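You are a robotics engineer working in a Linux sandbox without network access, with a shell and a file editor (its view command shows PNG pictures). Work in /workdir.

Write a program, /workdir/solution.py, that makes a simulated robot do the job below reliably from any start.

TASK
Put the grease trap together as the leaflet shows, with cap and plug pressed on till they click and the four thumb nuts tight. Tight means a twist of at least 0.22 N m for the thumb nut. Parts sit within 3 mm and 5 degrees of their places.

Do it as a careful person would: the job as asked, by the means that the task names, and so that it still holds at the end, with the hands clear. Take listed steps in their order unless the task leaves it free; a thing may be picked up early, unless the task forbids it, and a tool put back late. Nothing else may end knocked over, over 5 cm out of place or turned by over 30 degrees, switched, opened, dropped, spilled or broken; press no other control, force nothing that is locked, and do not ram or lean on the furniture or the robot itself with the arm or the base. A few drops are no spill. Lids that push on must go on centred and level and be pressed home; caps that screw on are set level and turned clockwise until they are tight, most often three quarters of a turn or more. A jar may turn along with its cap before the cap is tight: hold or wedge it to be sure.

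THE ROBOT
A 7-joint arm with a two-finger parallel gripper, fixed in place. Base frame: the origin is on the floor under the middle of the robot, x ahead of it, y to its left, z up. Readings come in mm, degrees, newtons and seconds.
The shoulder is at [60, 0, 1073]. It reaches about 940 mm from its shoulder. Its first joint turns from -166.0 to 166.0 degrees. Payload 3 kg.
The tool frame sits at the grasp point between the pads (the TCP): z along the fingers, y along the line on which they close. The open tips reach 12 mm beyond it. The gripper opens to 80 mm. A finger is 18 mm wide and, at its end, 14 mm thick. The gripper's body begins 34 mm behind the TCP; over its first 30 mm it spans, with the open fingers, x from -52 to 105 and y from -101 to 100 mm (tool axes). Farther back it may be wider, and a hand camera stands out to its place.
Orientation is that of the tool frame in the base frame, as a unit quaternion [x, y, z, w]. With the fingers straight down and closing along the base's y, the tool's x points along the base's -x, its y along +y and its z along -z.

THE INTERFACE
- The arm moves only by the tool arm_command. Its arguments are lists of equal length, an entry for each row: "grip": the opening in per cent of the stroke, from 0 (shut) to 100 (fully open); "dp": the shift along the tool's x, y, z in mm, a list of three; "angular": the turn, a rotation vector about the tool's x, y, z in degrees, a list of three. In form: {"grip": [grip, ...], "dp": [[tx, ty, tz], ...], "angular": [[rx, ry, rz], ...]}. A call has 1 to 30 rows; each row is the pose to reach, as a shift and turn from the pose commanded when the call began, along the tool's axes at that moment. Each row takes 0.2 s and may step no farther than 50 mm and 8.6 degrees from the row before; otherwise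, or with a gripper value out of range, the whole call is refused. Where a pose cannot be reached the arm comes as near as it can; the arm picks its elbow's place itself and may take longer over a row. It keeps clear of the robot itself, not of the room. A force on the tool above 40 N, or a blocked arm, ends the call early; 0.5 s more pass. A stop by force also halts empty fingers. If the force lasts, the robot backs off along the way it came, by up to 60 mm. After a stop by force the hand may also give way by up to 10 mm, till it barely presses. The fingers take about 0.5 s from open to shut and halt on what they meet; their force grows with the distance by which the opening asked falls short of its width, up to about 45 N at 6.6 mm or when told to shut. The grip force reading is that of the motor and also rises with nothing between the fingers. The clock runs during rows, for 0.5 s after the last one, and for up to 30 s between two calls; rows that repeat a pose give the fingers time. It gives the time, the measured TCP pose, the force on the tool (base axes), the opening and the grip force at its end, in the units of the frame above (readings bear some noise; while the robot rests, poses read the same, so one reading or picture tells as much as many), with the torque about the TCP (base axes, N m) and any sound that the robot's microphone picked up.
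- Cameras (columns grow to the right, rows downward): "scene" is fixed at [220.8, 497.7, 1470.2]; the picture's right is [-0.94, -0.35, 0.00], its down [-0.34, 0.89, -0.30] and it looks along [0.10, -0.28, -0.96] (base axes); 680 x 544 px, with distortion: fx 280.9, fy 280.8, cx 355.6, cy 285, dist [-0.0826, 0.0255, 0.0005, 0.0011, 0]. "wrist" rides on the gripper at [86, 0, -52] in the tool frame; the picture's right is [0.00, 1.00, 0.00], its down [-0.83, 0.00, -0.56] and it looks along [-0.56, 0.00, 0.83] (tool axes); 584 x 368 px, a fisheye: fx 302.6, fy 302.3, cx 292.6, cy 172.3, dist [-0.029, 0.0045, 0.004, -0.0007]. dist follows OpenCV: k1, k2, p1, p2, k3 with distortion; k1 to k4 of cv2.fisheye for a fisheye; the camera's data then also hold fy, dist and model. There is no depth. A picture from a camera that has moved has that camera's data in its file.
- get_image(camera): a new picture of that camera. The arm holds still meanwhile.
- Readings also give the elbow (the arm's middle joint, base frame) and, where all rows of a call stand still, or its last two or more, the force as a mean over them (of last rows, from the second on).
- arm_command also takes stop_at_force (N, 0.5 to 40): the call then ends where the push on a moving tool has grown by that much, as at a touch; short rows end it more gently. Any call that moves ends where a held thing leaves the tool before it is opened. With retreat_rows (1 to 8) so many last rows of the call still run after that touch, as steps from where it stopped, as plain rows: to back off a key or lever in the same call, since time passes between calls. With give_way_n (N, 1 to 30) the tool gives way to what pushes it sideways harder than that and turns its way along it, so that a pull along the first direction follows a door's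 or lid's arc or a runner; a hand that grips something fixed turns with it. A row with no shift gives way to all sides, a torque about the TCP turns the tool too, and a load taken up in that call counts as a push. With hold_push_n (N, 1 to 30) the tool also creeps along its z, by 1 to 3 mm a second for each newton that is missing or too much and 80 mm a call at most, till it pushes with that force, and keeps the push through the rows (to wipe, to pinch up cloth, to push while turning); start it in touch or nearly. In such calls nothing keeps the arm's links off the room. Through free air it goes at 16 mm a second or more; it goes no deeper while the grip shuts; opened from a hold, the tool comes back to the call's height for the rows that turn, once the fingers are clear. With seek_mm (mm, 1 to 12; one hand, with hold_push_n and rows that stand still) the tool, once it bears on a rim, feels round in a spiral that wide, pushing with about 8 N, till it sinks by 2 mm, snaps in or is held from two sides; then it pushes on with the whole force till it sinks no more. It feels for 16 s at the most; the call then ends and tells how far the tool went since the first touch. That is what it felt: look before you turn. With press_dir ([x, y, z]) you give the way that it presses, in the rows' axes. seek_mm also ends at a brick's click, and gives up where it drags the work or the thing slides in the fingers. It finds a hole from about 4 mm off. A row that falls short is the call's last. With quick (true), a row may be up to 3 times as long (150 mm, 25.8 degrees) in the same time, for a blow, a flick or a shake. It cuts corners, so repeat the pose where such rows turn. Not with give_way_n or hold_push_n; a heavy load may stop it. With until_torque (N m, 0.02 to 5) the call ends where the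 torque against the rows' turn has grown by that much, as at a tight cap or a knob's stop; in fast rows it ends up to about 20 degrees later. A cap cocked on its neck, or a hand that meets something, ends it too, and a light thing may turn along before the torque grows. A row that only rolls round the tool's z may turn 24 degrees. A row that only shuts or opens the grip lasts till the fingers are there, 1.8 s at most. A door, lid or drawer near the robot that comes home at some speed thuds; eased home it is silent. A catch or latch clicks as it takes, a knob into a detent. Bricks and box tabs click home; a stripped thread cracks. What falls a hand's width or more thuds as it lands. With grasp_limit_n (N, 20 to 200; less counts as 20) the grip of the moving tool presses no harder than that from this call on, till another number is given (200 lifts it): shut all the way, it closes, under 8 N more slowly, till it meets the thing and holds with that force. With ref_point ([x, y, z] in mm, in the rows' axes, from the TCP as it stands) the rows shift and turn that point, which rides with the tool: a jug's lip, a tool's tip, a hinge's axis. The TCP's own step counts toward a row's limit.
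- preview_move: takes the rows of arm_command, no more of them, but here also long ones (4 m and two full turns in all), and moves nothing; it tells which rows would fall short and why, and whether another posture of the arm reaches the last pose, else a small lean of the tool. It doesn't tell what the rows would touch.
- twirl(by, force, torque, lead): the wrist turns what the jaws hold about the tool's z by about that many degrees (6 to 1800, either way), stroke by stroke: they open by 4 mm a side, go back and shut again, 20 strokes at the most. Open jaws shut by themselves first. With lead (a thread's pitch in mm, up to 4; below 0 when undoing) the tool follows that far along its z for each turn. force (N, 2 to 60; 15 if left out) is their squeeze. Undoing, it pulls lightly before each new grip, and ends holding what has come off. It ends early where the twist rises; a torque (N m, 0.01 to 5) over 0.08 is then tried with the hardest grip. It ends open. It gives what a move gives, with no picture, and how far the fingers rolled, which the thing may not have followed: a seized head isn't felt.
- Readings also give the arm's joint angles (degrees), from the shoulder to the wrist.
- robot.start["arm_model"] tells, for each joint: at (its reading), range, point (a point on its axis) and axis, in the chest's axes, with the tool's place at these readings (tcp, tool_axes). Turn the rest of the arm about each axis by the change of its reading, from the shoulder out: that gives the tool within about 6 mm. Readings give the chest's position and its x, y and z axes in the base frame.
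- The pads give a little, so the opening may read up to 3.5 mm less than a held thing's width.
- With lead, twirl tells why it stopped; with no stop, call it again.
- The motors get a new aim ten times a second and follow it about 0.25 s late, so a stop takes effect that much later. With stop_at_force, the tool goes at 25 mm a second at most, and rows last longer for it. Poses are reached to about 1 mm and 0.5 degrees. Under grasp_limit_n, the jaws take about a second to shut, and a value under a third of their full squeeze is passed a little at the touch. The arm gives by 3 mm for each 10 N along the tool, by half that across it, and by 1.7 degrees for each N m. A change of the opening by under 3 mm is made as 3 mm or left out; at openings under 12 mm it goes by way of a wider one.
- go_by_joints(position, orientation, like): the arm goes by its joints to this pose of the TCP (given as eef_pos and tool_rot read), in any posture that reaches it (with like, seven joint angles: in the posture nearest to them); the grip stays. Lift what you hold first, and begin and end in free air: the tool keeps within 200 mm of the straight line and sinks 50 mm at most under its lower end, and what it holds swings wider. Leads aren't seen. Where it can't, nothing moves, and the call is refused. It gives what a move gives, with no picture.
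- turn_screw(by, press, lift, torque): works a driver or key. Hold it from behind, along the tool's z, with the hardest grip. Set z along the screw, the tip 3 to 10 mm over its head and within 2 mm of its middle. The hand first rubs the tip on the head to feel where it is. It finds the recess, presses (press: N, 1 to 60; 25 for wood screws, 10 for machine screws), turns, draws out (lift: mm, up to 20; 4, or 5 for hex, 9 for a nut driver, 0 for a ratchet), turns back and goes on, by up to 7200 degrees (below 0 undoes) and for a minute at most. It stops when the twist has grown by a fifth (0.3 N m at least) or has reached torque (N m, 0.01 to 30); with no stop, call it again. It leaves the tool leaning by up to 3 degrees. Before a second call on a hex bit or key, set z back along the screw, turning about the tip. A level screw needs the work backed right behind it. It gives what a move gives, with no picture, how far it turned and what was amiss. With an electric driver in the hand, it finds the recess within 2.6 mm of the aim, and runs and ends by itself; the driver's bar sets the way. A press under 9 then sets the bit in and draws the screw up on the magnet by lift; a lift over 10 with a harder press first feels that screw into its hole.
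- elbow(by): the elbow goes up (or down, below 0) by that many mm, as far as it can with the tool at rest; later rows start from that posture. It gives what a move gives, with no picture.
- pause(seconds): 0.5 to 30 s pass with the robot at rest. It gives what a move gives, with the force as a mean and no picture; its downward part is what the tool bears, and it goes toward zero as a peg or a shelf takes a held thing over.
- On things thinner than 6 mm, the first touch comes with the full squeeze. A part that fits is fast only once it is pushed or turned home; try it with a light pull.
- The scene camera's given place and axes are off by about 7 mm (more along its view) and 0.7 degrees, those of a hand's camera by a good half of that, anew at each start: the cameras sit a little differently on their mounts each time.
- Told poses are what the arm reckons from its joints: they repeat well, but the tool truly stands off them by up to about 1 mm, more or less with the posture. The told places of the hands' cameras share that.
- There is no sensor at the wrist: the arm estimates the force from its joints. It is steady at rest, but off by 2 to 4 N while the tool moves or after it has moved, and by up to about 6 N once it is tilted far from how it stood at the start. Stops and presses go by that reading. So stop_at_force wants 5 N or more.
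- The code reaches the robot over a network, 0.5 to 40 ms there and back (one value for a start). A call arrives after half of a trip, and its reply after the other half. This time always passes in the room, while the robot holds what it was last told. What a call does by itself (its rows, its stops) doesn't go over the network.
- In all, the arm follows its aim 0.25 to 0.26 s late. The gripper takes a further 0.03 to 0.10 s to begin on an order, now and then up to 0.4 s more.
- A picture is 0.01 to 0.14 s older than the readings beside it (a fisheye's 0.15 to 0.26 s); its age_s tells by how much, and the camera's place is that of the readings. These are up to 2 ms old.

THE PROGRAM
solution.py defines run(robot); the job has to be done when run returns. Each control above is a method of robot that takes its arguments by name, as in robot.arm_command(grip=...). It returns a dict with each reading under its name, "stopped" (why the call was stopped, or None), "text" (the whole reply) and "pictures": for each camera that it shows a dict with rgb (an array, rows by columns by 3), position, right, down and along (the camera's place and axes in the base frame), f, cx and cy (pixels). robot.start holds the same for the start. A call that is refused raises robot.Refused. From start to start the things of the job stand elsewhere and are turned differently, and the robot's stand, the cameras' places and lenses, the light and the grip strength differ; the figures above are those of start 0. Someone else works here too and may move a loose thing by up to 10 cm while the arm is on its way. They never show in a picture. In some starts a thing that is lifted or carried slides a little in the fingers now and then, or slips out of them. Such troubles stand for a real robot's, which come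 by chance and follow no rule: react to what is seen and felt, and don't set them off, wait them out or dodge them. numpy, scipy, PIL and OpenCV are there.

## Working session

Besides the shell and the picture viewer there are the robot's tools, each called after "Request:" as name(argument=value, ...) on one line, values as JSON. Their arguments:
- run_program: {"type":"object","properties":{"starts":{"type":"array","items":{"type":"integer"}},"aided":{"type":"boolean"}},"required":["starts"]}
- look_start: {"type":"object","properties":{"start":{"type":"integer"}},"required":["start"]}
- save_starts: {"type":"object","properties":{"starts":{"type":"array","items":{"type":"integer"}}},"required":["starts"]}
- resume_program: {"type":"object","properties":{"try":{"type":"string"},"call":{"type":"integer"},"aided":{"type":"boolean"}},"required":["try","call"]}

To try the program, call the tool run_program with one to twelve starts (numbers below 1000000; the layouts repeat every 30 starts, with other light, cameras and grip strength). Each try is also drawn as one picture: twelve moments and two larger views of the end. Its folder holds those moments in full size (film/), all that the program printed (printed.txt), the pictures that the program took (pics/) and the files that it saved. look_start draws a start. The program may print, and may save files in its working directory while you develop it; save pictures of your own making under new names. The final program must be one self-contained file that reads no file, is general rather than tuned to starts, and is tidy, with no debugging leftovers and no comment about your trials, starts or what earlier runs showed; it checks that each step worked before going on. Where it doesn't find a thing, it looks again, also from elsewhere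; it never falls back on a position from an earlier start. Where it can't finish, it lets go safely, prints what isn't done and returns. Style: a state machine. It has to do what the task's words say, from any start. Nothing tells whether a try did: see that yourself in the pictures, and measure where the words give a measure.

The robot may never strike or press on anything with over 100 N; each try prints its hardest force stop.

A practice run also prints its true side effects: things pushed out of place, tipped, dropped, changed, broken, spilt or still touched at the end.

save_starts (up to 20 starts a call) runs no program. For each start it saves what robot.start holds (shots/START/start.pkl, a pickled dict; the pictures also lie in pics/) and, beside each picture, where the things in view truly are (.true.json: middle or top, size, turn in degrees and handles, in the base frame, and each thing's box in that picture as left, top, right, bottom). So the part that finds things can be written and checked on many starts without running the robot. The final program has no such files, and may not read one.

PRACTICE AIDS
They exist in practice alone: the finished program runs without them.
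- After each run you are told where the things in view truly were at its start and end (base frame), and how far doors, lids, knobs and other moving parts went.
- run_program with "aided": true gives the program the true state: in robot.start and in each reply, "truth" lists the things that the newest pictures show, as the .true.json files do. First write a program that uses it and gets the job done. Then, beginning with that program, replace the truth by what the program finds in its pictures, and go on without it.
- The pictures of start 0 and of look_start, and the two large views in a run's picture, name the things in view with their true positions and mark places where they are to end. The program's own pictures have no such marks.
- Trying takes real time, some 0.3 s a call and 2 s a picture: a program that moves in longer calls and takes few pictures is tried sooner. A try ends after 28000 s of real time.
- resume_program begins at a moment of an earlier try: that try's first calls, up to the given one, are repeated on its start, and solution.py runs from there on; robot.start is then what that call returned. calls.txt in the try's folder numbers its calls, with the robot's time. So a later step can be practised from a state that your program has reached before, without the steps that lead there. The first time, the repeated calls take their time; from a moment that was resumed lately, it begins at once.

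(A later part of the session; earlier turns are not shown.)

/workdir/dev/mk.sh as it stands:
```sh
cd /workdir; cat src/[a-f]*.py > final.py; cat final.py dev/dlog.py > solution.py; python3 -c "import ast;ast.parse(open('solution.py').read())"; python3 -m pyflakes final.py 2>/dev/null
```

```bash
cd /workdir && cat src/a_base.py src/b_view.py
```

```text
"""Puts the grease trap together: plates, basket, dip pipe, cap, lid, plug, washers, thumb nuts.

Lengths are in mm and angles in degrees. A pose is a pair (position, axes) in the base frame.
"""
from collections import Counter
from contextlib import suppress
from dataclasses import dataclass, field, replace

import cv2
import numpy as np
from scipy.spatial.transform import Rotation

TABLE = 740.0
UP = np.array([0.0, 0.0, 1.0])

# ---------------------------------------------------------------- geometry


def unit(v):
    v = np.asarray(v, float)
    return v / np.linalg.norm(v, axis=-1, keepdims=True)


def turn(vector):
    return Rotation.from_rotvec(vector, degrees=True).as_matrix()


def rotvec(axes):
    return Rotation.from_matrix(axes).as_rotvec(degrees=True)


def yawed(angle):
    c, s = np.cos(np.radians(angle)), np.sin(np.radians(angle))
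    return np.array([[c, -s, 0.0], [s, c, 0.0], [0.0, 0.0, 1.0]])


def bearing(v):
    return float(np.degrees(np.arctan2(v[1], v[0])))


def wrap(angle, low=-180.0, period=360.0):
    return (angle - low) % period + low


def tilt(pose):
    return float(np.degrees(np.arccos(np.clip(pose[1][2, 2], -1, 1))))


def angle_between(a, b):
    return float(np.degrees(np.arccos(np.clip((np.trace(a[1].T @ b[1]) - 1) / 2, -1, 1))))


def at_height(p, z):
    return np.array([p[0], p[1], z], float)


def apart(p, q):
    return float(np.hypot(p[0] - q[0], p[1] - q[1]))


def compose(a, b):
    return a[0] + a[1] @ b[0], a[1] @ b[1]


def inverse(a):
    return -a[1].T @ a[0], a[1].T


def carry(pose, points):
    """Points given in the frame of a pose, in the frame that the pose is given in."""
    return np.asarray(points, float) @ pose[1].T + pose[0]


def standing(x, y, yaw=0.0, z=TABLE):
    return np.array([x, y, z], float), yawed(yaw)


def shifted(pose, by):
    return pose[0] + by, pose[1]


def spun(pose, angle):
    return pose[0], pose[1] @ yawed(angle)


# ---------------------------------------------------------------- the hand's camera

CAMERA_PLACE = np.array([86.0, 0.0, -52.0])
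HUES = {"red": (0, 13), "orange": (22, 11), "yellow": (48, 13), "green": (138, 38), "blue": (219, 22)}


def sample(image, uv):
    flat = np.ascontiguousarray(uv.reshape(-1, uv.shape[-2], 2), np.float32)
    return cv2.remap(image, flat, None, cv2.INTER_CUBIC, borderMode=cv2.BORDER_REPLICATE).reshape(uv.shape[:-1])


def corners(low, high):
    return np.array([[x, y, z] for x in (low[0], high[0]) for y in (low[1], high[1]) for z in (low[2], high[2])], float)


def balanced(rgb):
    """The picture without its colour cast: most of what it shows is grey. Burnt-out channels follow the others."""
    lit = rgb[(rgb.max(2) > 30) & (rgb.max(2) < 235)]
    even = lit / np.median(lit / lit.mean(1, keepdims=True), axis=0)
    grey = lit[np.ptp(even, axis=1) < 0.22 * even.max(1)].mean(0)
    even = rgb * (grey.mean() / grey)
    return np.where(rgb > 245, np.maximum(even, np.median(even, axis=2, keepdims=True)), even)


class View:
    """A picture of the hand's camera. The mount is that camera's error: a shift and a turn in its own axes."""

    def __init__(self, picture, tool_position, opening, mount):
        self.focal = np.array([picture["f"], picture["fy"]])
        self.centre = np.array([picture["cx"], picture["cy"]])
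        self.lens = np.array(picture["dist"], float)
        told = Rotation.from_matrix(np.column_stack([picture["right"], picture["down"], picture["along"]])).as_matrix()
        nominal = Rotation.from_matrix([[0, -0.8271, -0.5621], [1, 0, 0], [0, -0.5621, 0.8271]]).as_matrix()
        self.tool = np.array(tool_position, float), told @ nominal.T
        self.told = carry(self.tool, CAMERA_PLACE), told
        self.remount(mount)
        rgb = picture["rgb"].astype(np.float32)
        self.rgb = cv2.GaussianBlur(balanced(rgb), (0, 0), 0.7)
        self.signals = {}
        self.clear = np.zeros(rgb.shape[:2], np.uint8)
        self.clear[3:-34, 3:-3] = 1
        self.clear[cv2.dilate((cv2.blur(rgb.max(2), (5, 5)) < 1.5).astype(np.uint8), np.ones((15, 15))) > 0] = 0
        for side in (-1, 1):
            y = side * (opening / 2 + np.array([-1.5, 15.0, 30.0]))
            self.hide(carry(self.tool, np.vstack([corners((-10, y[0], -12), (10, y[1], 13)),
                                                  corners((-12, y[0], -36), (12, y[2], -22))])))

    def remount(self, mount):
        self.eye, self.axes = compose(self.told, (mount[:3], turn(mount[3:])))

    def hide(self, points):
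        """Leaves out the part of the picture that a body with these corners covers."""
        spread = (points[:, None] + points[None]).reshape(-1, 3) / 2
        cv2.fillConvexPoly(self.clear, cv2.convexHull(np.round(self.project(spread)).astype(np.int32)), 0)

    def project(self, points):
        p = (np.asarray(points, float) - self.eye) @ self.axes
        off = np.hypot(p[..., 0], p[..., 1]) + 1e-9
        angle = np.minimum(np.arctan2(off, p[..., 2]), 1.6)
        bent = angle * np.polyval([*self.lens[::-1], 1.0], angle ** 2)
        return p[..., :2] * (bent / off)[..., None] * self.focal + self.centre

    def rays(self, uv):
        p = (np.asarray(uv, float) - self.centre) / self.focal
        bent = np.linalg.norm(p, axis=-1) + 1e-9
        angle = bent
        for _ in range(6):
            angle = bent / np.polyval([*self.lens[::-1], 1.0], angle ** 2)
        return np.concatenate([p * (np.sin(angle) / bent)[..., None], np.cos(angle)[..., None]], -1) @ self.axes.T

    def on_level(self, uv, z):
        ray = self.rays(uv)
        return self.eye + ray * ((z - self.eye[2]) / np.minimum(ray[..., 2], -1e-3))[..., None]

    def shows(self, uv):
        u, v = np.round(uv[..., 0]).astype(int), np.round(uv[..., 1]).astype(int)
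        rows, columns = self.clear.shape
        return self.clear[np.clip(v, 0, rows - 1), np.clip(u, 0, columns - 1)] > 0

    def signal(self, name):
        """'light' and 'dark' are brightness, 'black' is the nuts' bluish dark, a colour is its strength,
        and 'is ' with a colour goes from 0 to 1."""
        if name not in self.signals:
            if name in ("light", "dark"):
                image = self.rgb.mean(2) * (1 if name == "light" else -1)
            elif name == "black":
                bluish = np.clip(cv2.GaussianBlur(self.rgb[..., 2] - self.rgb[..., 0], (0, 0), 0.8), -8, 8)
                image = -80 * np.log(np.maximum(self.rgb.mean(2) - 2.5 * bluish, 0) + 10)
            else:
                hue, strength = cv2.split(cv2.cvtColor(self.rgb, cv2.COLOR_RGB2HSV))[0], np.ptp(self.rgb, axis=2)
                middle, width = HUES[name.split()[-1]]
                near = np.clip(1.5 * (1.4 - np.abs(wrap(hue - middle)) / width), 0, 1)
                pure = np.clip((strength / (self.rgb.max(2) + 15) - 0.22) / 0.16, 0, 1)
                image = near * (pure if name.startswith("is ") else strength)
            self.signals[name] = image.astype(np.float32)
        return self.signals[name]

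    def read(self, name, points):
        """The signal at these points; NaN where the picture doesn't show them."""
        uv = self.project(points)
        return np.where(self.shows(uv), sample(self.signal(name), uv), np.nan)


# ---------------------------------------------------------------- fitting outlines to pictures


class Edge:
    """Points on an edge of a model, with its direction and the way that leads out of the body.

    The kind says what the signal does there: 'falls' outwards, 'jumps' either way, or has a 'ridge' 3 mm wide.
    """

    def __init__(self, points, along, outward, signal, kind="falls", weight=1.0):
        self.points = np.asarray(points, float).reshape(-1, 3)
        self.along = np.broadcast_to(along, self.points.shape)
        self.outward = np.broadcast_to(outward, self.points.shape)
        self.signal, self.kind, self.weight = signal, kind, weight


def line_edge(a, b, outward, signal, kind="falls", weight=1.0, spacing=5.0):
    a, b = np.array(a, float), np.array(b, float)
    count = max(3, int(np.linalg.norm(b - a) / spacing))
    share = (np.arange(count)[:, None] + 0.5) / count
    return Edge(a + (b - a) * share, unit(b - a), outward, signal, kind, weight)


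def frame_edges(centre, half_x, half_y, signal, kind="falls", weight=1.0, margin=2.0, spacing=5.0):
    """The four sides of a level rectangle."""
    edges = []
    for out, run in (([half_x, 0, 0], [0, half_y - margin, 0]), ([0, half_y, 0], [half_x - margin, 0, 0])):
        for side in (-1, 1):
            middle = np.add(centre, np.multiply(out, side))
            edges.append(line_edge(middle - run, middle + run, unit(out) * side, signal, kind, weight, spacing))
    return edges


def arc_edge(centre, radius, signal, kind="falls", weight=1.0, middle=0.0, span=360.0, count=36, hole=False):
    angle = np.radians(middle + span * ((np.arange(count) + 0.5) / count - 0.5))
    out = np.column_stack([np.cos(angle), np.sin(angle), 0 * angle])
    return Edge(np.add(centre, out * radius), np.cross(UP, out), -out if hole else out, signal, kind, weight)


def block_edges(eye, low, high, signal, weight=1.0, spacing=4.0):
    """The outline of a block as it is seen from the eye, less its foot."""
    faces = [(axis, side) for axis in range(3) for side in (0, 1)]
    bounds = np.array([low, high], float)
    seen = {(axis, side): (eye[axis] - bounds[side, axis]) * (2 * side - 1) > 0 for axis, side in faces}
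    edges = []
    for first in faces:
        for second in faces:
            if first[0] != second[0] and seen[first] and not seen[second] and (2, 0) not in (first, second):
                ends = bounds.copy()
                outward = np.zeros(3)
                for axis, side in (first, second):
                    ends[:, axis] = bounds[side, axis]
                    outward[axis] = 2 * side - 1
                inset = 0.08 * (ends[1] - ends[0])
                edges.append(line_edge(ends[0] + inset, ends[1] - inset, outward, signal, "falls", weight, spacing))
    return edges


@dataclass
class Drum:
    """A stretch of a turned part: its heights, its radius, the signal that shows it, and its lobes."""
    low: float
    top: float
    radius: float
    signal: str
    lobes: int = 0
    depth: float = 0.0

    def size(self, angle):
        return self.radius - self.depth * (1 - np.cos(self.lobes * angle)) / 2

    def contains(self, points):
        x, y, z = np.moveaxis(points, -1, 0)
        return (z > self.low) & (z < self.top) & (np.hypot(x, y) < self.size(np.arctan2(y, x)))

    def outline(self, eye):
        """Points where its surface turns away from the eye, with the edge's direction and the way out."""
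        angle = np.linspace(0, 2 * np.pi, 8 * self.lobes or 2 * int(self.radius), endpoint=False)[:, None] + 0.05
        out = np.hstack([np.cos(angle), np.sin(angle), 0 * angle])
        slope = self.depth * self.lobes * np.sin(self.lobes * angle) / 2
        along = unit(np.cross(UP, out) * self.size(angle) - out * slope)
        rim, normal = out * self.size(angle), np.cross(along, UP)
        facing = ((eye - rim) * normal).sum(1)
        parts = [np.stack([rim + UP * z, along, normal + UP * way])[:, (facing > 0) != ((eye[2] - z) * way > 0)]
                 for z, way in ((self.low, -1), (self.top, 1))]
        neighbours = np.array([np.roll(facing, 1), np.roll(facing, -1)])
        flanks = ((neighbours * facing < 0) & (np.abs(facing) <= np.abs(neighbours))).any(0)
        heights = np.linspace(self.low + 2, self.top - 2, min(int((self.top - self.low) / 3.5), 11))
        parts += [np.stack([rim + UP * z, 0 * rim + UP, normal])[:, flanks] for z in heights]
        return np.concatenate(parts, axis=1)


def turned_edges(eye, drums, kind="falls"):
    """The outline of a turned part from any side, less what the part itself hides."""
    edges = []
    for drum in drums:
        points, along, outward = drum.outline(eye)
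        ray = unit(points - eye)
        depths = np.arange(-36.0, 36.0, 2.0)
        beside = points + 0.6 * unit(outward - ray * (outward * ray).sum(1)[:, None])
        probes = beside[:, None] + ray[:, None] * depths[:, None]
        hidden = [other.contains(probes) & ((depths < 0) | (other.signal == drum.signal)) for other in drums]
        free = ~np.any(hidden, axis=(0, 2))
        edges += [Edge(points[free], along[free], outward[free], drum.signal, kind)] if free.any() else []
    return edges


def trace(view, pose, edge, reach):
    """Looks across an edge by so many pixels: where it was seen, the normal there, and how clearly."""
    points = carry(pose, edge.points)
    uv = view.project(points)
    along = unit(view.project(points + 0.5 * edge.along @ pose[1].T) - uv + 1e-9)
    normal = along[:, ::-1] * [1, -1]
    outward = ((view.project(points + 0.5 * edge.outward @ pose[1].T) - uv) * normal).sum(1) * 2
    normal *= np.where(outward < 0, -1, 1)[:, None]
    offsets = np.arange(-reach, reach + 0.01, 0.25 if reach < 5 else 0.5)
    image = view.signal(edge.signal)

    def profile(shift):
        return sample(image, uv[:, None] + normal[:, None] * (offsets + shift)[..., None])

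    if edge.kind == "ridge":
        side = np.clip(2.0 * np.abs(outward), 2.0, 7.0)[:, None]
        inside, outside = profile(-side), profile(side)
        top = (profile(-0.2 * side) + profile(0.2 * side)) / 2
        response = np.minimum(top - inside, top - outside) + 0.1 * (top - inside)
    else:
        response = profile(-1.0) - profile(1.0)
        response = np.abs(response) if edge.kind == "jumps" else response
    best = (response * (1 - 0.4 * (offsets / reach) ** 2)).argmax(1).clip(1, len(offsets) - 2)
    rows = np.arange(len(uv))
    for _ in range(2):
        best = (best + np.argmax([response[rows, best + k] for k in (-1, 0, 1)], axis=0) - 1).clip(1, len(offsets) - 2)
    before, peak, after = (response[rows, best + k] for k in (-1, 0, 1))
    bend = np.minimum(before - 2 * peak + after, -1e-6)
    offset = offsets[best] + np.clip(0.5 * (before - after) / bend, -1, 1) * (offsets[1] - offsets[0])
    found = uv + normal * offset[:, None]
    shown = view.shows(uv) & view.shows(uv + 3 * normal) & view.shows(uv - 3 * normal)
    clarity = np.clip((peak - 2.0) / 8.0, 0, 1) * (peak >= np.maximum(before, after)) * shown
    return found, normal, clarity, shown


class Fit:
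    """Moves a model until its edges lie on those of the pictures.

    model(eye) gives the edges that show from a place; freedom gives, for shifts along the axes of a frame (the model's,
    unless another is given) and turns about them, how far off the guess may be (0 holds it). With a mount, the
    camera's error is found as well.
    """

    def __init__(self, views, model, guess, freedom, reaches=(8, 5, 3, 2), mount=None, frame=None):
        self.views, self.model, self.guess, self.mount = views, model, guess, mount
        self.frame = frame or guess
        spread = np.array([*freedom, *([0] * 6 if mount is None else [3, 3, 6, 0.5, 0.5, 0.5])], float)
        self.free = np.flatnonzero(spread)
        self.spread = spread[self.free]
        self.change = np.zeros(12)
        self.pose = self.apply(self.change)
        for reach in reaches:
            self.match(reach)
            self.solve(max(0.5, reach / 4))
        self.match(2.5)
        close = np.abs(self.misses(self.change)) < 1.2
        self.shown = float(self.visible.mean())
        self.support = float((self.clarity * close).sum() / max((self.weights * self.visible).sum(), 1e-6))

    def apply(self, change):
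        if self.mount is not None:
            for view in self.views:
                view.remount(self.mount + change[6:])
        pivot, axes = self.frame
        return compose((pivot + axes @ change[:3], turn(axes @ change[3:6])), shifted(self.guess, -pivot))

    def match(self, reach):
        self.matches, columns = [], []
        for view in self.views:
            edges = self.model(carry(inverse(self.pose), view.eye))
            traces = [trace(view, self.pose, edge, reach) for edge in edges]
            found, normal, clarity, shown = (np.concatenate(part) for part in zip(*traces))
            weights = np.concatenate([np.full(len(edge.points), edge.weight) for edge in edges])
            self.matches.append((view, np.vstack([edge.points for edge in edges]), found, normal))
            columns.append((clarity * weights, weights, shown))
        self.clarity, self.weights, self.visible = (np.concatenate(part) for part in zip(*columns))

    def misses(self, change):
        pose = self.apply(change)
        return np.concatenate([((view.project(carry(pose, points)) - found) * normal).sum(1)
                               for view, points, found, normal in self.matches])

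    def solve(self, scale):
        miss = self.misses(self.change)
        slopes = np.column_stack([(self.misses(self.change + 0.01 * np.eye(12)[k]) - miss) * 100 for k in self.free])
        step = np.zeros(len(self.free))
        for width in (3 * scale, 2 * scale, scale, scale, scale):
            weight = self.clarity / (1 + ((miss + slopes @ step) / width) ** 2) ** 2
            step = -np.linalg.solve((slopes.T * weight) @ slopes + np.diag(self.spread ** -2.0),
                                    (slopes.T * weight) @ miss + self.change[self.free] / self.spread ** 2)
        self.change[self.free] += step
        self.pose = self.apply(self.change)

    def support_in(self, view):
        return Fit([view], self.model, self.pose, [0.01] * 6, ()).support
```

```bash
cd /workdir && cat src/c_find.py
```

```text
# ---------------------------------------------------------------- what the things look like
# Each thing has its frame in the middle of its foot, x along its length. The trap's and the lid's x point to OUT.

RIM_X, RIM_Y, RIM_Z = 134.6, 79.65, 152.5
FLOOR_Z, LEDGE_Z, STUD_Z = 8.0, 66.0, 176.0
SOCKET = np.array([99.2, 0.0, 38.0])
STUDS = [(x, y) for x in (-80.0, 80.0) for y in (-98.0, 98.0)]
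LID_Z, LID_TOP, PLUG_X = 152.0, 5.0, -88.0
LID_X, LID_Y, ON_LID = 139.1, 111.1, TABLE + LID_Z + LID_TOP


def rim_edges(eye):
    return frame_edges((0, 0, RIM_Z), RIM_X, RIM_Y, "light", "ridge", margin=6.0)


def empty_trap_edges(eye):
    crossing = SOCKET + (eye - SOCKET) * (RIM_Z - SOCKET[2]) / (eye[2] - SOCKET[2])
    if abs(crossing[0]) > RIM_X - 20 or abs(crossing[1]) > RIM_Y - 20:
        return rim_edges(eye)
    outer = arc_edge(SOCKET, 22.9, "blue", middle=bearing(SOCKET - eye), span=170, count=20)
    inner = arc_edge(SOCKET, 18.6, "blue", middle=bearing(eye - SOCKET), span=150, count=16, hole=True)
    return rim_edges(eye) + [outer, inner]


def lid_edges(eye):
    edges = frame_edges((0, 0, LID_TOP), LID_X, LID_Y, "light", "jumps", margin=14.0, spacing=7.0)
    edges += [arc_edge((x * 127.1, y * 99.1, LID_TOP), 12.0, "light", "jumps", middle=bearing((x, y)), span=90, count=4)
              for x in (-1, 1) for y in (-1, 1)]
    edges += frame_edges((-118.2, -45, LID_TOP), 15.0, 9.2, "red", margin=1.0, spacing=3.0)
    edges += frame_edges((112.0, -45, LID_TOP), 18.0, 9.2, "blue", margin=1.0, spacing=3.0)
    return edges


def bare_lid_edges(eye):
    holes = [arc_edge((x, y, LID_TOP), 4.5, "dark", count=10) for x, y in STUDS]
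    return lid_edges(eye) + holes + [arc_edge((PLUG_X, 0, LID_TOP), 12.4, "dark", count=14)]


def plate_edges(eye, colour):
    edges = block_edges(eye, (-77.2, -2.1, 22.0), (77.2, 2.1, 139.0), colour, spacing=6.0)
    if abs(eye[1]) < 8 and abs(eye[0]) > 79:
        end = np.sign(eye[0])
        edges += [line_edge((77.2 * end, -1, 0), (77.2 * end, 1, 0), (end, 0, -1), colour, weight=3.0),
                  line_edge((77 * end, -1, 139), (77 * end, 1, 139), (end, 0, 1), colour, "jumps", 2.0)]
    return edges


def basket_edges(eye):
    return (frame_edges((0, 0, 51.0), 73.0, 35.4, "light", "ridge", 0.5, margin=4.0)
            + block_edges(eye, (-24.4, -5.6, 54.2), (24.4, 5.6, 77.4), "red", spacing=2.5))


def pipe_edges(eye):
    edges = turned_edges(eye, [Drum(0.0, 118.0, 18.0, "light")], "jumps")
    for z, way in ((0.0, -1), (118.0, 1)):
        if way * unit(eye - UP * z)[2] > 0.5:
            edges += [arc_edge(UP * z, 18.0, "light", middle=bearing(eye), span=180, count=14),
                      arc_edge(UP * z, 14.45, "light", count=28, hole=True)]
    return edges


def washer_edges(eye):
    return (turned_edges(eye, [Drum(0.0, 9.0, 13.1, "light")], "jumps")
            + [arc_edge((0, 0, 9), 4.4, "light", count=12, hole=True),
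               arc_edge((0, 0, 9), 12.8, "light", middle=bearing(eye), span=130, count=10)])


def standing_washer_edges(eye):
    """A washer on its edge, x downwards: the top of its rim is brighter than its faces and the bench."""
    arcs = [arc_edge(UP * z, 12.8, "light", middle=180, span=110, count=14) for z in (0, 9)]
    return washer_edges(eye)[:-2] + [Edge(arc.points, arc.along, UP * way, "light") for arc, way in zip(arcs, (-1, 1))]


def hub_edges(eye):
    """The foot of the brass hub under a nut's knob, which shows against any background from a low angle."""
    return [arc_edge((0, 0, 0), 8.2, "yellow", middle=bearing(eye), span=130, count=18)]


# ---------------------------------------------------------------- spotting things in a picture


def from_above(view, name, z, fineness=190):
    """The signal on a level, as seen from straight above: the picture, its points, and their spacing."""
    height = view.eye[2] - z
    step = max(1.0, height / fineness)
    middle = view.eye + unit(at_height(view.axes[:, 2], 0.0)) * 0.6 * height
    line = np.arange(-1.25 * height, 1.25 * height, step)
    points = np.stack(np.broadcast_arrays(middle[0] + line[None], middle[1] + line[:, None], z), -1)
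    return view.read(name, points).astype(np.float32), points, step


def peaks(score, least, spacing, count):
    tops = np.argwhere((score >= cv2.dilate(score, np.ones((spacing, spacing)))) & (score > least))
    return sorted(map(tuple, tops), key=lambda at: -score[at])[:count]


def spot_rings(view, z, signal, rings):
    """Places on a level that look like these rings, given as (outer radius, value), with the likeness."""
    image, points, step = from_above(view, signal, z)
    shown = np.isfinite(image).astype(np.float32)
    image = {"light": np.log(np.abs(image) + 12), "black": image / 80}.get(signal, image)
    image = np.nan_to_num(image - np.nanmean(image))
    half = int(rings[-1][0] / step)
    radius = np.hypot(*np.mgrid[-half:half + 1, -half:half + 1]) * step
    window = (radius <= rings[-1][0]).astype(np.float32)
    window /= window.sum()
    pattern = np.select([radius <= outer for outer, _ in rings], [value for _, value in rings]).astype(np.float32)
    share = cv2.filter2D(shown, -1, window)

    def mean(picture, kernel=1.0):
        return cv2.filter2D(picture, -1, kernel * window) / np.maximum(share, 0.1)

    level, model = mean(image), mean(shown, pattern)
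    spread = np.abs(mean(image ** 2) - level ** 2) + 0.05 ** 2
    spread *= np.abs(mean(shown, pattern ** 2) - model ** 2) + 1e-4
    score = (mean(image, pattern) - level * model) / np.sqrt(spread) * np.clip(5 * share - 3.3, 0, 1)
    return [(standing(*points[at][:2]), float(score[at])) for at in peaks(score, 0.42, half | 1, 14)]


def patches(view, colour, z):
    """The outlines of the patches of a colour, laid on a level."""
    mask = ((view.signal("is " + colour) > 0.5) & (view.clear > 0)).astype(np.uint8)
    outlines = [c[:, 0] for c in cv2.findContours(mask, cv2.RETR_EXTERNAL, cv2.CHAIN_APPROX_NONE)[0] if len(c) > 12]
    return [view.on_level(c, z)[:, :2].astype(np.float32) for c in outlines if view.rays(c)[:, 2].max() < -0.25]


def sides(outline, tolerance):
    corner = cv2.approxPolyDP(cv2.convexHull(outline), tolerance, True)[:, 0].astype(float)
    return sorted(zip(corner, np.roll(corner, 1, 0)), key=lambda side: -apart(*side))


def spot_plate(view, z, colour):
    guesses = []
    for outline in patches(view, colour, z + 139):
        for a, b in [side for side in sides(outline, 3.5) if 125 < apart(*side) < 300][:4]:
            for end, way in ((a, unit(b - a)), (b, unit(a - b))):
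                guesses.append((standing(*(end + 77 * way), bearing(way)), 1.0))
    return guesses


def spot_basket(view, z):
    return [(standing(*cv2.minAreaRect(outline)[0], bearing(a - b)), 1.0) for outline in patches(view, "red", z + 67)
            if 350 < cv2.contourArea(outline) < 3200 for a, b in sides(outline, 2.0)[:3]]


def spot_lid(view, z):
    red, blue = ([np.array(cv2.minAreaRect(outline)[0]) for outline in patches(view, colour, z + LID_TOP)
                  if 200 < cv2.contourArea(cv2.convexHull(outline)) < 1100] for colour in ("red", "blue"))
    return [(standing(*((a + b) / 2 + yawed(bearing(b - a))[:2, :2] @ [3.1, 45.0]), bearing(b - a)), 1.0)
            for a in red for b in blue if abs(apart(a, b) - 230) < 14]


def best_turned(image, points, step, yaws, rate, count):
    """Rates a picture in each of these turns; the best places, each with its turn."""
    size, found = len(image), []
    for yaw in yaws:
        turning = cv2.getRotationMatrix2D((size / 2, size / 2), yaw, 1.0)
        _, best, _, at = cv2.minMaxLoc(rate(cv2.warpAffine(image, turning, (size, size))))
        column, row = cv2.invertAffineTransform(turning) @ [*at, 1.0]
        found.append((best, standing(*(points[0, 0, :2] + step * np.array([column, row])), yaw)))
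    return [(pose, 1.0) for _, pose in sorted(found, key=lambda f: -f[0])[:count]]


def both_sides(image, distance, axis):
    return np.roll(image, distance, axis) * np.roll(image, -distance, axis)


def spot_rim(view, z):
    """The rectangles of the rim's size that have the most thin bright line along their sides."""
    image, points, step = from_above(view, "light", z + RIM_Z, 110)
    shown = cv2.erode(np.isfinite(image).astype(np.uint8), np.ones((7, 7)))
    line = np.clip(cv2.morphologyEx(np.nan_to_num(image), cv2.MORPH_TOPHAT, np.ones((4, 4))) / 14, 0, 1)
    line = np.where(shown, cv2.dilate(line, np.ones((2, 2))), 0.25).astype(np.float32)
    long, short = round(RIM_X / step), round(RIM_Y / step)

    def rate(turned):
        rows, columns = cv2.blur(turned, (2 * long, 1)), cv2.blur(turned, (1, 2 * short))
        return both_sides(rows, short, 0) * both_sides(columns, long, 1)

    return best_turned(line, points, step, np.arange(0.0, 180.0, 1.5), rate, 4)


def spot_lying_pipe(view, z):
    """The bars of the pipe's size that have the clearest edges all round."""
    image, points, step = from_above(view, "light", z + 18, 150)
    long, short = round(59 / step), round(18.5 / step)

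    def rate(turned):
        across, along = (np.clip(np.abs(np.nan_to_num(np.gradient(turned, axis=k))) / 5, 0, 1) for k in (0, 1))
        rows = cv2.dilate(cv2.blur(across * (1 - along), (2 * long, 1)), np.ones((3, 1)))
        columns = cv2.dilate(cv2.blur(along, (1, short)), np.ones((1, 7)))
        return both_sides(rows, short, 0) * np.sqrt(both_sides(columns, long, 1))

    return best_turned(image, points, step, np.arange(0.0, 180.0, 3.0), rate, 8)


# ---------------------------------------------------------------- the kinds of thing


def ring(radius, heights, centre=(0.0, 0.0)):
    angle = np.linspace(0, 2 * np.pi, int(radius) + 3, endpoint=False)
    return np.array([[centre[0] + radius * np.cos(a), centre[1] + radius * np.sin(a), z]
                     for a in angle for z in heights])


def fence(half_x, half_y, heights, centre=(0.0, 0.0)):
    flat = np.vstack([edge.points for edge in frame_edges((*centre, 0), half_x, half_y, "", margin=-2.0, spacing=7.0)])
    return np.vstack([flat + UP * z for z in heights])


@dataclass(eq=False)
class Kind:
    name: str
    edges: object            # its outline, as seen from a place
    spot: object             # guesses of its pose in a picture
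    body: np.ndarray         # points on its surface
    period: float            # the turn after which it is the same again; 0 if it is round
    width: float = 0.0       # between the jaws
    hold: float = 0.0        # the TCP's height over its foot
    floor: float = 2.0       # the height over its foot that the finger tips must stay above
    leeway: float = 0.0      # how far along its length it may be taken off its middle
    foot: float = TABLE      # the height at which it waits
    count: int = 1
    lobes: int = 0
    tilts: tuple = ()        # how it can lie when it has fallen over
    spot_fallen: object = None    # guesses of its pose then
    waist: float = 0.0       # the place on its axis at which it is taken then

    def __post_init__(self):
        self.extent = np.array([at_height(self.body.min(0), 0.0), self.body.max(0)])
        self.size, self.height = np.hypot(*self.extent[1, :2]), self.extent[1, 2]

    def outline(self, pose):
        return standing_washer_edges if self is WASHER and tilt(pose) > 45 else self.edges


def by_rings(height, signal, *rings):
    return lambda view, z: spot_rings(view, z + height, signal, rings)


def plate(name, colour):
    return Kind(name, lambda eye: plate_edges(eye, colour), lambda view, z: spot_plate(view, z, colour),
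                fence(77, 2, np.linspace(7, 139, 12)), 180, 4.0, 131.0, leeway=45.0, foot=TABLE + 8)


def knob(name, stem, head, likeness, width, hold, floor, count=1):
    """A lobed head on a short stem."""
    spot = by_rings(18, likeness, (head.radius, 1), (head.radius + 9, 0))
    return Kind(name, lambda eye: turned_edges(eye, (head, stem)), spot,
                np.vstack([ring(width / 2, (head.low, head.top)), ring(stem.radius, [0.0])]), 0, width, hold, floor,
                count=count, lobes=head.lobes, tilts=(54, 90, 180), spot_fallen=spot, waist=(head.low + head.top) / 2)


STUD_POINTS = np.vstack([ring(4, (158, 167, STUD_Z), stud) for stud in STUDS])
TRAP = Kind("trap", rim_edges, spot_rim, np.vstack(
    [fence(RIM_X + 1.5, RIM_Y + 1.5, np.linspace(8, 152, 13)), STUD_POINTS]
    + [fence(16, 14, (152,), stud) for stud in STUDS]
    + [fence(14, 27, np.linspace(72, 132, 6), (x, 0)) for x in (-150, 150)]), 180)
SCREEN, WEIR, SCUM = plate("screen plate", "green"), plate("weir plate", "yellow"), plate("scum plate", "blue")
PLATES = SCREEN, WEIR, SCUM
RACK = fence(86, 22, (0, 20))    # the share of the plates' stand that is round one plate
BASKET = Kind("basket", basket_edges, spot_basket,
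              np.vstack([fence(74, 37, (15, 27, 39, 51)), fence(24, 6, (66, 78))]), 180, 12.0, 77.0, 56.0, 10.0)
PIPE = Kind("dip pipe", pipe_edges, by_rings(118, "light", (14.4, 0), (18, 1), (22, 0)),
            ring(18, np.linspace(0, 118, 11)), 0, 36.0, 120.0, tilts=(90,), spot_fallen=spot_lying_pipe, waist=100.0)
CAP = knob("cap", Drum(0, 10, 14, "blue"), Drum(10, 25.5, 19.8, "blue", 12, 1.0), "is blue", 40.0, 29.0, 11.4)
PLUG = knob("plug", Drum(0, 7.5, 12, "orange"), Drum(7.5, 23.5, 18.8, "orange", 10, 1.2), "is orange", 38.0, 26.0, 9.5)
LID = Kind("lid", bare_lid_edges, spot_lid,
           np.vstack([fence(LID_X, LID_Y, (LID_TOP,)), fence(39, 8, (20, 33))]), 360, 16.0, 23.0, 7.0, 12.0)
WASHER = Kind("washer", washer_edges, by_rings(9, "light", (4.4, 0.4), (13, 1), (19, 0)), ring(13, (0, 9)),
              0, 26.0, 13.7, 1.7, count=4, tilts=(90,), spot_fallen=by_rings(20, "light", (9, 1), (19, 0)), waist=4.5)
NUT = knob("thumb nut", Drum(0, 13.6, 8.2, "yellow"), Drum(13.6, 26, 17, "black", 6, 3.4), "black", 36.0, 23.0, 2.0, 4)
PRESSED = PIPE, CAP, PLUG
FALLEN = 25.0                # the tilt beyond which a part counts as lying
PARTS = [SCREEN, WEIR, SCUM, BASKET, PIPE, CAP, LID, PLUG, WASHER, NUT]


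def best_of(fits):
    return max(fits, key=lambda fit: fit.support)


def middle_of(kind, pose):
    return carry(pose, UP * kind.height / 2)


def fit_part(kind, views, guess, shift, rise=0.0, lean=0.0, reaches=(7, 4, 2.5)):
    """The fit near a guess; lobes are tried in two turns."""
    spin = 10.0 if kind.lobes else (shift / 2 if kind.period else 0.0)
    return best_of(Fit(views, kind.outline(guess), spun(guess, angle), (shift, shift, rise, lean, lean, spin), reaches)
                   for angle in ((0, 180 / kind.lobes) if kind.lobes else (0,)))


def fit_fallen(kind, views, middle, heading, z):
    """The best fit among the ways in which a part can lie on a level, about this middle."""
    fits, half_lobe = [], 180 / kind.lobes if kind.lobes else 0.0
    for angle in kind.tilts:
        for way in [0] if kind is PIPE else (0, half_lobe) if angle == 180 else range(0, 360, 45):
            axes = yawed(heading + way) @ turn([0, angle, 0]) @ yawed(half_lobe)
            guess = at_height(middle - axes[:, 2] * kind.height / 2, z - (kind.body @ axes[2]).min()), axes
            level = guess[0], np.eye(3)
            fits.append(Fit(views, kind.outline(guess), guess, (5, 5, 0, 0, 0, 15), (8, 4, 2.5), frame=level))
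    return best_of(fits)


def fit_askew(kind, views, guess):
    """The best fit of a plate, the basket or the lid that leans on something, its top about where the guess has it."""
    top = UP * kind.height
    guesses = [compose(guess, (top - turn([lean, 0, 0]) @ top, turn([lean, 0, 0])))
               for lean in (range(-24, 25, 12) if kind in PLATES else [0])]
    return best_of(fit_part(kind, views, guess, 8.0, 10.0, 8.0, (12, 8, 4, 2.5)) for guess in guesses)


def plate_pivot(kind, view, held):
    """How a plate has pivoted in the fingers. A slide along them looks much alike, so a pivot must fit far better."""
    def edges(eye):    # from so close by, the edge between its top and its near face shows as well
        outline, side = kind.edges(eye), np.sign(eye[1])
        near = line_edge((-72, 2.1 * side, 139), (72, 2.1 * side, 139), (0, side, 1), outline[0].signal, "jumps", 1, 3)
        return outline + [near] if abs(eye[1]) > 2.1 else outline

    def rated(tip, sag):
        guess = compose(view.tool, compose((UP * sag, turn([0, tip, 0])), held))
        fit = Fit([view], edges, guess, (1, 1.5, 2.5, 1.5, 1.5 if tip else 0.3, 1.5), (10, 6, 4, 2.5), frame=view.tool)
        move = compose(compose(inverse(view.tool), fit.pose), inverse(held))
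        return fit.support - 0.003 * abs(move[0][2]), move

    slid = max(rated(0, sag)[0] for sag in (0, 6, 12, 18))
    pivots = [rated(way * tip, sag) for tip in (5, 10, 16, 26) for way in (1, -1) for sag in (0, 8)]
    pivoted, move = max(pivots, key=lambda pivot: pivot[0])
    return move if tilt(move) > 3.5 and pivoted > slid + 0.38 else (0 * UP, np.eye(3))


def askew_fits(kind, view, views, z):
    """Such fits wherever one of the pictures has a likeness of the part, on a level or propped up over it."""
    fits = [fit_askew(kind, views, (at_height(place, z + rise), axes))
            for rise in ([0] if kind in PLATES else [0, 20]) for (place, axes), _ in kind.spot(view, z + rise)]
    return [fit for fit in fits if tilt(fit.pose) < FALLEN]


def seat_fits(kind, views, seat, rises):
    """Fits of a part that stands so far over its seat or beside it, or leans out of it."""
    guesses, fits = [shifted(seat, UP * rise) for rise in rises], []
    for foot, axes in [] if kind.period else list(guesses):
        for top in [top for (top, _), _ in kind.spot(views[0], foot[2]) if 4 < apart(top, foot) < 70]:
            guesses.append((at_height(top, foot[2]), axes))
            guesses += [(foot, turn(np.degrees(np.cross(UP, top - foot)) / kind.height) @ axes)] * (kind is PIPE)
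    for view in views if kind.period else []:
        fits += [fit for fit in askew_fits(kind, view, views, seat[0][2]) if apart(fit.pose[0], seat[0]) < 150]
    return fits + [fit_part(kind, views, guess, 6.0, 6.0, 5.0) for guess in guesses]


def sightings(kind, view, z, slack=0.0, fallen=False):
    """Things of a kind that a picture shows on a level, give or take the slack: (pose, score), the best first."""
    fits = [(fit_part(kind, [view], (at_height(place, z), axes), 6.0, slack, slack / 8), likeness)
            for (place, axes), likeness in kind.spot(view, z) if apart(place, SHOULDER) < 1000]
    upright = [fit.pose[0] for fit, _ in fits if fit.support > 0.7]
    for (place, axes), likeness in kind.spot_fallen(view, z) if fallen and kind.tilts else []:
        if likeness > 0.55 and apart(place, SHOULDER) < 1000 and all(apart(place, other) > 15 for other in upright):
            fits.append((fit_fallen(kind, [view], place, bearing(axes[:, 0]), z), min(0.9 * likeness, 0.8)))
    if fallen and kind.period and not upright:
        fits += [(fit, 0.8) for fit in askew_fits(kind, view, [view], z)]
    scored = [(fit.pose, fit.support * likeness * min(1.0, fit.shown / 0.7)) for fit, likeness in fits]
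    kept, spacing = [], 60 if kind.period else 20
    for pose, score in sorted(scored, key=lambda sighting: -sighting[1]):
        if score > 0.3 and all(apart(middle_of(kind, pose), middle_of(kind, other)) > spacing for other, _ in kept):
            kept.append((pose, score))
    return kept
```

```bash
cd /workdir && sed -n 110,440p src/e_plan.py
```

```text
    def assembly(self):
        fitted = [carry(step.target(self.trap), step.kind.body) for step in self.done]
        return np.vstack([carry(self.trap, TRAP.body), *fitted])

    def obstacles(self, but=None):
        """Points on all that is in the way, or in the way of taking this thing."""
        loose = [carry(thing.pose, thing.kind.body) for kind in PARTS for thing in self.found(kind) if thing is not but]
        rack = [carry(thing.pose, RACK) for thing in self.vacant + self.things
                if thing.kind in PLATES and thing.belief > SURE]
        points = np.vstack([self.assembly(), *loose, *([] if but and but.kind in PLATES else rack)])
        return points[(points[:, 2] > but.level + 1) & ~but.covers(points)] if but in self.things else points

    def hides(self, eye, point):
        """Whether the trap stands between the eye and a point on the bench."""
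        heights = np.linspace(point[2], max(ON_LID, point[2]), 8)[:, None]
        sight = carry(inverse(self.trap), point + (eye - point) * (heights - point[2]) / (eye[2] - point[2]))
        return bool(np.all(np.abs(sight[1:, :2]) < (RIM_X + 10, RIM_Y + 10), axis=1).any()
                    or not self.wanted(LID) and np.all(np.abs(sight[-1, :2]) < (LID_X + 10, LID_Y + 10)))

    def in_sight(self, view, thing):
        top = thing.middle + UP * thing.kind.height / 2
        way, length = unit(top - view.eye), np.linalg.norm(top - view.eye)
        if way[2] > -0.6 or not view.shows(view.project(carry(thing.pose, thing.kind.body))).all():
            return False
        offset = self.obstacles(thing) - view.eye
        return not np.any((offset @ way < length) & (np.linalg.norm(np.cross(offset, way), axis=1) < 20))

    def possible(self, thing):
        """Whether a loose thing can be where it seems to be."""
        offset = np.abs(carry(inverse(self.trap), thing.middle)[:2])
        if thing.level > ON_LID - 5:
            seats = [step.target(self.trap)[0] for step in self.done if step.kind is thing.kind]
            return np.all(offset < (LID_X, LID_Y)) and all(apart(seat, thing.middle) > 15 for seat in seats)
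        rack = [place for place in self.vacant if place.kind in PLATES]
        if thing.kind not in PLATES and any(place.covers(thing.middle, 20) for place in rack):
            return False
        hosts = [host for kind in (LID, BASKET) for host in self.found(kind) if host is not thing and host.belief > 1]
        on_bench = np.any(offset > (RIM_X, RIM_Y)) and np.hypot(*offset) < WORK_AREA
        return on_bench and not any(host.covers(thing.middle) for host in hosts)

    def note(self, view):
        """Takes in what a picture shows of the parts that are still wanted."""
        for kind in filter(self.wanted, PARTS):
            astray, seen = kind in self.astray, []
            levels = [kind.foot] + [ON_LID] * (astray and not self.wanted(LID))
            for pose, score in [sighting for z in levels for sighting in sightings(kind, view, z, fallen=astray)]:
                new = Thing(kind, pose)
                same = [t for t in self.ranked(kind) if np.linalg.norm(t.middle - new.middle) < max(14, kind.size / 3)]
                thing = same[0] if same else new
                self.things += [] if same else [thing]
                thing.belief = min(thing.belief + score - 0.25, 1.5)
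                distance = np.linalg.norm(pose[0] - view.eye) / score
                if distance < 1.3 * thing.distance:
                    thing.pose, thing.distance = pose, distance
                seen.append(thing)
            for thing in self.ranked(kind):
                if thing not in seen and self.in_sight(view, thing):
                    thing.belief = 0.5 * thing.belief - 0.05
        self.things = [thing for thing in self.things if thing.belief > 0 and self.possible(thing)]

    def taken(self, thing):
        self.things = [other for other in self.things if np.linalg.norm(other.middle - thing.middle) > 20]
        if thing.level == thing.kind.foot and not thing.fallen:
            self.vacant.append(replace(thing))


# ---------------------------------------------------------------- planning grasps

ROOMY = 12.0                 # clearance beyond which more is no better
OVER_ALL = TABLE + 205.0     # nothing of the job reaches this high
HOVER = 50.0                 # over a grasp, for the last look
HOPELESS, DETOUR = 300.0, 40.0    # costs: of what can't be done, and of setting a part down on the way
SPINS = np.arange(-95.0, 190.0, 5.0)
JAW_PLAY = 12.0              # how much wider than a part the jaws open for it


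def hand_boxes(gap):
    """The gripper, the way that its jaws shut and its camera as boxes (low corner, high corner) in the tool's frame."""
    boxes = [((-26, -103, -126), (26, 103, -34)), ((-52, -19, -98), (105, 19, -39)), ((-33, -35, -110), (33, 35, -45)),
             ((-45, -45, -200), (45, 45, -105)), ((-26, -92, -150), (26, 0, -126))]
    inner = max(gap - JAW_PLAY, 0.0) / 2
    for thick, back, front in ((15, -4, 12), (21, -20, -4), (27, -34, -20)):
        outer = gap / 2 + thick
        boxes += [((-10, inner, back), (10, outer, front)), ((-10, -outer, back), (10, -inner, front))]
    return np.array(boxes, float)


BODY_CORNERS = np.vstack([corners(*box) for box in hand_boxes(0)[:2]])


def box_distance(boxes, pose, points):
    """How far the nearest point is from boxes that stand at a pose; below zero if it is inside."""
    local = carry(inverse(pose), points).T
    beyond = np.abs(local[:, None] - boxes.mean(1).T[..., None]) - np.ptp(boxes, axis=1).T[..., None] / 2
    deepest = beyond.max(0).min(initial=ROOMY)
    return deepest if deepest < 0 else np.sqrt((np.maximum(beyond, 0) ** 2).sum(0).min(initial=ROOMY ** 2))


def forearm_distance(pose, points):
    """How far the nearest point is from the wrist and the forearm, which stands out to its left."""
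    down = pose[1][:, 2]
    back = pose[0] - WRIST_BACK * down
    left = unit(np.cross(down, SHOULDER - back))
    inward = np.cross(left, down)
    wrist = back + WRIST_SIDE * inward
    span = np.linalg.norm(SHOULDER - wrist)
    rise = np.degrees(np.arccos(min((FOREARM ** 2 + span ** 2 - UPPER_ARM ** 2) / (2 * FOREARM * span), 1.0))) + 10
    forearm = turn(left * rise) @ unit(SHOULDER - wrist)
    offset = points[points[:, 2] > min(back[2], wrist[2]) - 110] - wrist
    beside, least = offset @ left, ROOMY
    flat = offset - beside[:, None] * left
    for way, length, right_end, left_end in ((forearm, 200, 20, 138), (-inward, WRIST_SIDE, -56, 56)):
        radial = np.linalg.norm(flat - np.clip(flat @ way, 0, length)[:, None] * way, axis=1) - 54
        beyond = np.array([radial, np.maximum(right_end - beside, beside - left_end)])
        least = np.where(beyond.max(0) < 0, beyond.max(0), np.hypot(*np.maximum(beyond, 0))).min(initial=least)
    tube = offset - np.clip(offset @ forearm, 120, 380)[:, None] * forearm
    return min(least, np.linalg.norm(tube, axis=1).min(initial=1e3) - 60)


def clearance(poses, gap, points, kind=None, held=None, floor=TABLE):
    """The least distance between the points and the hand, the wrist and what is held, over these poses."""
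    boxes = hand_boxes(gap)
    least = min(ROOMY, carry(poses[0], BODY_CORNERS)[:, 2].min() - floor)
    spread = np.hypot(*(points - poses[0][0]).T[:2])
    for pose in poses:
        drift = apart(pose[0], poses[0][0])
        if held:
            part = compose(pose, held)
            near = points[(spread < drift + kind.size + 70) & (points[:, 2] > part[0][2] - 40)]
            least = min(least, box_distance(kind.extent[None], part, near))
        near = points[(spread < drift + 190) & (points[:, 2] > pose[0][2] - 30)]
        least = min(least, box_distance(boxes, pose, near))
        least = min(least, forearm_distance(pose, points))
        if least < -8:
            break
    return least


def crowding(room):
    return (ROOMY - room) ** 2 / 8 + (60.0 if room < 1.5 else 0.0)


def strain(pose):
    """A cost for standing at the end of the arm's reach or of the wrist's turn."""
    if not in_reach(pose):
        return HOPELESS
    spin = to_polar(pose)[3]
    return 0.3 * max(wrist_distance(pose) - 700, 0.0) + 0.01 * abs(spin - 10) + 0.5 * max(abs(spin - 45) - 145, 0.0)


@dataclass
class Grasp:
    thing: Thing
    turn: float              # the hand's heading, counted from the thing's x if it has one
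    pitch: float = 0.0
    roll: float = 0.0
    offset: float = 0.0
    slant: float = 0.0       # 0 if the way in and out is upright, 1 if it runs along the fingers
    swerve: float = 0.0      # how much that way leads to the hand's left
    aside: bool = False      # the thing has to be set down and taken again before it can be fitted

    def pose(self, aligned=False):
        """The hand's pose; aligned leaves out the roll, which the thing follows once it is gripped."""
        thing, kind, lean = self.thing, self.thing.kind, np.radians([self.pitch, self.roll])
        heading = self.turn + (bearing(thing.pose[1][:, 0]) if kind.period else 0.0)
        aim = carry(thing.pose, UP * (kind.waist if thing.fallen else kind.hold)) + yawed(heading)[:, 0] * self.offset
        dip = 12 * np.cos(lean).prod() + np.abs(np.sin(lean)) @ [9.0, (kind.width + JAW_PLAY) / 2 + 15]
        return (at_height(aim, max(aim[2], thing.level + (2.0 if thing.fallen else kind.floor) + dip)),
                hand_axes(heading, self.pitch, 0.0 if aligned else self.roll))

    def held(self):
        """The thing's pose in the tool's frame. The jaws take out a lean; a round thing is turned like the hand."""
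        pose, kind = self.thing.pose, self.thing.kind
        if not self.thing.fallen:
            length = pose[1][:, 0] if kind.period else yawed(self.turn)[:, 0]
            across = unit(np.cross(UP, length))
            axes = np.column_stack([length, across, np.cross(length, across)])
            pose = carry(pose, UP * kind.hold) - axes[:, 2] * kind.hold, axes
        return compose(inverse(self.pose(aligned=True)), pose)

    def way_out(self, low=0.0, high=None):
        """The hand's poses from one height over the grasp to another, by default till all is cleared."""
        place, axes = self.pose()
        high = max(OVER_ALL - self.thing.level, HOVER) if high is None else high
        drift = self.slant * (axes[:, 2] / axes[2, 2] - UP) + self.swerve * at_height(axes[:, 1], 0.0)
        return [drawn_in((place + UP * rise + drift * max(rise - 10, 0.0), axes))
                for rise in np.linspace(low, high, int((high - low) / 18) + 2)]

    def room(self, way, points):
        return clearance(way, self.thing.kind.width + JAW_PLAY, points, self.thing.kind, self.held(), self.thing.level)

    def righting(self):
        """The tilt that is left when the hand's pitch has brought the thing nearest to upright, and that pitch."""
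        axis = yawed(-self.turn) @ self.thing.pose[1][:, 2]
        upright = self.pitch + np.degrees(np.arctan2(axis[0], axis[2]))
        pitches = range(-56, 47, 2) if self.thing.kind is PIPE else range(-46, 27, 2)
        return min((abs(wrap(upright - pitch)), pitch) for pitch in pitches)


def hand_at(step, trap, held, yaw, over=0.0):
    """The hand's pose when the part is so far over its seat, tilted no more than the arm's length asks for."""
    place, axes = shifted(step.target(trap, yaw), UP * over)
    for lean in np.arange(0.0, step.lean + 0.1, 0.5):
        pose = compose((place, turn(-lean * yawed(azimuth(place))[:, 1]) @ axes), inverse(held))
        if wrist_distance(pose) < WRIST_FAR - 3:
            break
    return pose


def longest_run(flags):
    best, first = (0, 0), 0
    for k, flag in enumerate(flags):
        first = first if flag else k + 1
        best = max(best, (first, k + 1), key=lambda run: run[1] - run[0])
    return best


def plan_placing(step, bench, held, earlier=None):
    """The cost of setting a part that is held like this, and the turns about its seat to use, the first one first."""
    kind, seat, points = step.kind, step.target(bench.trap), bench.assembly()
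    points = points[points[:, 2] > seat[0][2] + 1]
    yaws = np.arange(0, 360, kind.period) if kind.period else azimuth(seat[0]) + SPINS[::-1] - bearing(seat[1][:, 0])
    costs = np.zeros(len(yaws))
    for k, yaw in enumerate(yaws):
        way = [hand_at(step, bench.trap, held, yaw, step.early + over) for over in (0, 15, 30)]
        cost = max(strain(way[0]), strain(hand_at(step, bench.trap, held, yaw, step.hover)))
        costs[k] = cost + crowding(clearance(way, kind.width + JAW_PLAY, points)) if cost < HOPELESS else cost
    if kind is not NUT:
        best = np.argmin(costs + (0.0 if earlier is None else 0.1 * np.abs(wrap(yaws - earlier))))
        return costs[best], yaws[[best]]
    first, last = longest_run(costs < 40)
    if last - first <= 10:
        return HOPELESS, yaws
    return np.mean(costs[first:last]) + 300 / (last - first), yaws[first:last]


def turns_for(thing):
    """The headings of the hand that a thing's shape leaves open."""
    if thing.kind.period:
        return 0.0, 180.0
    if thing.fallen and tilt(thing.pose) < 150:
        return bearing(thing.pose[1][:, 2]) + np.array([0.0, 180.0])
    return azimuth(thing.pose[0]) + np.arange(-100, 201, 10)


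def best_grasp(bench, things, leans, further_cost):
    """The cheapest of the grasps with these leans, (cost, pitch, roll, offset), and a clear way; or None."""
    least, best = HOPELESS, None
    obstacles = {thing: bench.obstacles(thing) for thing in things}
    for lean_cost, *lean in sorted(leans):
        for thing in things if lean_cost < least else []:
            for cost, turn_ in sorted((lean_cost + strain(Grasp(thing, t, *lean).pose()), t) for t in turns_for(thing)):
                grasp = Grasp(thing, turn_, *lean)
                if cost >= least:
                    break
                cost += further_cost(grasp) + 10 * max(1.0 - thing.belief, 0.0)
                cost += 25 * sum(angle_between(grasp.pose(), pose) < 15 for pose in thing.failed)
                bound = cost + crowding(grasp.room([grasp.pose()], obstacles[thing])) if cost < least else cost
                for slant, swerve in [(s, w) for w in (0, 0.3, -0.3) for s in ((0, 1) if any(lean[:2]) else (0,))]:
                    grasp = Grasp(thing, turn_, *lean, slant, swerve)
                    way = grasp.way_out() if bound < least - 0.5 else []
                    if way and all(wrist_distance(pose) >= WRIST_NEAR for pose in way):
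                        total = cost + crowding(grasp.room(way, obstacles[thing])) + 10 * abs(swerve)
                        least, best = (total, grasp) if total < least else (least, best)
    return best


def plan_grasp(step, bench, things):
    """The best way to take one of these things so that it can be set in its place, if need be by way of the bench."""
    kind, known = step.kind, {}
    if things[0].fallen:
        return plan_righting(bench, things[0])

    def placing_cost(grasp):
        key = grasp.pitch, grasp.roll, grasp.offset, grasp.turn if kind.period else 0
        if key not in known:
            own_room = box_distance(hand_boxes(0)[:2], inverse(grasp.held()), kind.body)
            height = grasp.pose()[0][2] - grasp.thing.level
            overlap = kind.height + 12 - height - kind.width / 2 * abs(np.sin(np.radians(grasp.roll)))
            askew = (grasp.roll or grasp.offset) and not kind.period
            cost = HOPELESS if askew else plan_placing(step, bench, grasp.held())[0]
            aside = not kind.period and cost > DETOUR
            cost = HOPELESS if grasp.roll and overlap < 5 else DETOUR if aside else cost
            known[key] = crowding(own_room) + cost, aside
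        return known[key]

    offsets = np.linspace(-kind.leeway, kind.leeway, 7) if kind.leeway else [0.0, -7.0, 7.0]
    leans = [(0.5 * abs(p) + 1.5 * abs(r) + 6 * abs(o) / max(offsets), p, r, o)
             for p in range(-44, 45 if step.tows else 29, 4) for r in range(-18, 19, 3) for o in offsets
             if kind.leeway or o * p <= 0]
    best = best_grasp(bench, [t for t in things if not t.fallen], leans, lambda grasp: placing_cost(grasp)[0])
    return best and replace(best, aside=placing_cost(best)[1])


def plan_righting(bench, thing):
    """The grasp across a fallen part that lets the hand turn it farthest towards upright."""
    if thing.kind is PIPE and bench.last_foot is not None:    # its ends look alike, but it topples away from its foot
        flipped = compose(thing.pose, (UP * PIPE.height, turn([0, 180, 0])))
        thing.pose = min(thing.pose, flipped, key=lambda pose: apart(pose[0], bench.last_foot))
    leans = [(0.1 * abs(p) + 1.5 * abs(r), p, r, 0.0) for p in range(-46, 27, 4) for r in (0, -6, 6)]
    best = best_grasp(bench, [thing], leans, lambda grasp: grasp.righting()[0] + 0.1 * abs(grasp.righting()[1]))
    return best and replace(best, aside=True)


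def narrowness(place, points):
    """A cost for using a place that has come free; those of the large parts lie well within the bench."""
    point = place.pose[0]
    return (crowding(min(np.hypot(*(points - point).T[:2]).min() / 10, ROOMY)) + 6.0 * (place.kind.size < 50)
            + strain((point + UP * 15, hand_axes(azimuth(point)))) / 10)


def plan_set_down(bench, grasp):
    """Where to put down what is held: a round part on the roomiest place that has come free, others where they were."""
    kind, points = grasp.thing.kind, bench.obstacles()
    if kind.period:
        return grasp
    costs = {Thing(kind, standing(*place.pose[0][:2]), 1.0, failed=place.failed): narrowness(place, points)
             for place in bench.vacant if place.kind not in PLATES}
    pitch = grasp.righting()[1] if grasp.thing.fallen else grasp.pitch
    return best_grasp(bench, list(costs), [(0.0, pitch, 0.0, 0.0)], lambda other: costs[other.thing]) or grasp


def awkwardness(bench, washer):
    """A cost for taking this washer once the lid is on."""
    later = replace(bench, done=leaflet(bench.trap)[:-2 * len(STUDS)], things=bench.things + [washer])
    grasp = best_grasp(later, [washer], [(0.1 * abs(p), p, 0.0, 0.0) for p in (0, 8, 16)], lambda grasp: 0.0)
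    if not grasp:
        return HOPELESS
    return crowding(grasp.room(grasp.way_out(), later.obstacles(washer))) + 0.1 * abs(grasp.pitch)
```

```bash
cd /workdir && sh dev/mk.sh; cp final.py solution.py; rm -rf tmp/src_063; cp -r src tmp/src_063; tail -3 solution.py; md5sum solution.py
```

```text
def run(robot):
    Job(robot).run()
54e09f10f9e5ade3c466b13054ed385d  solution.py
```

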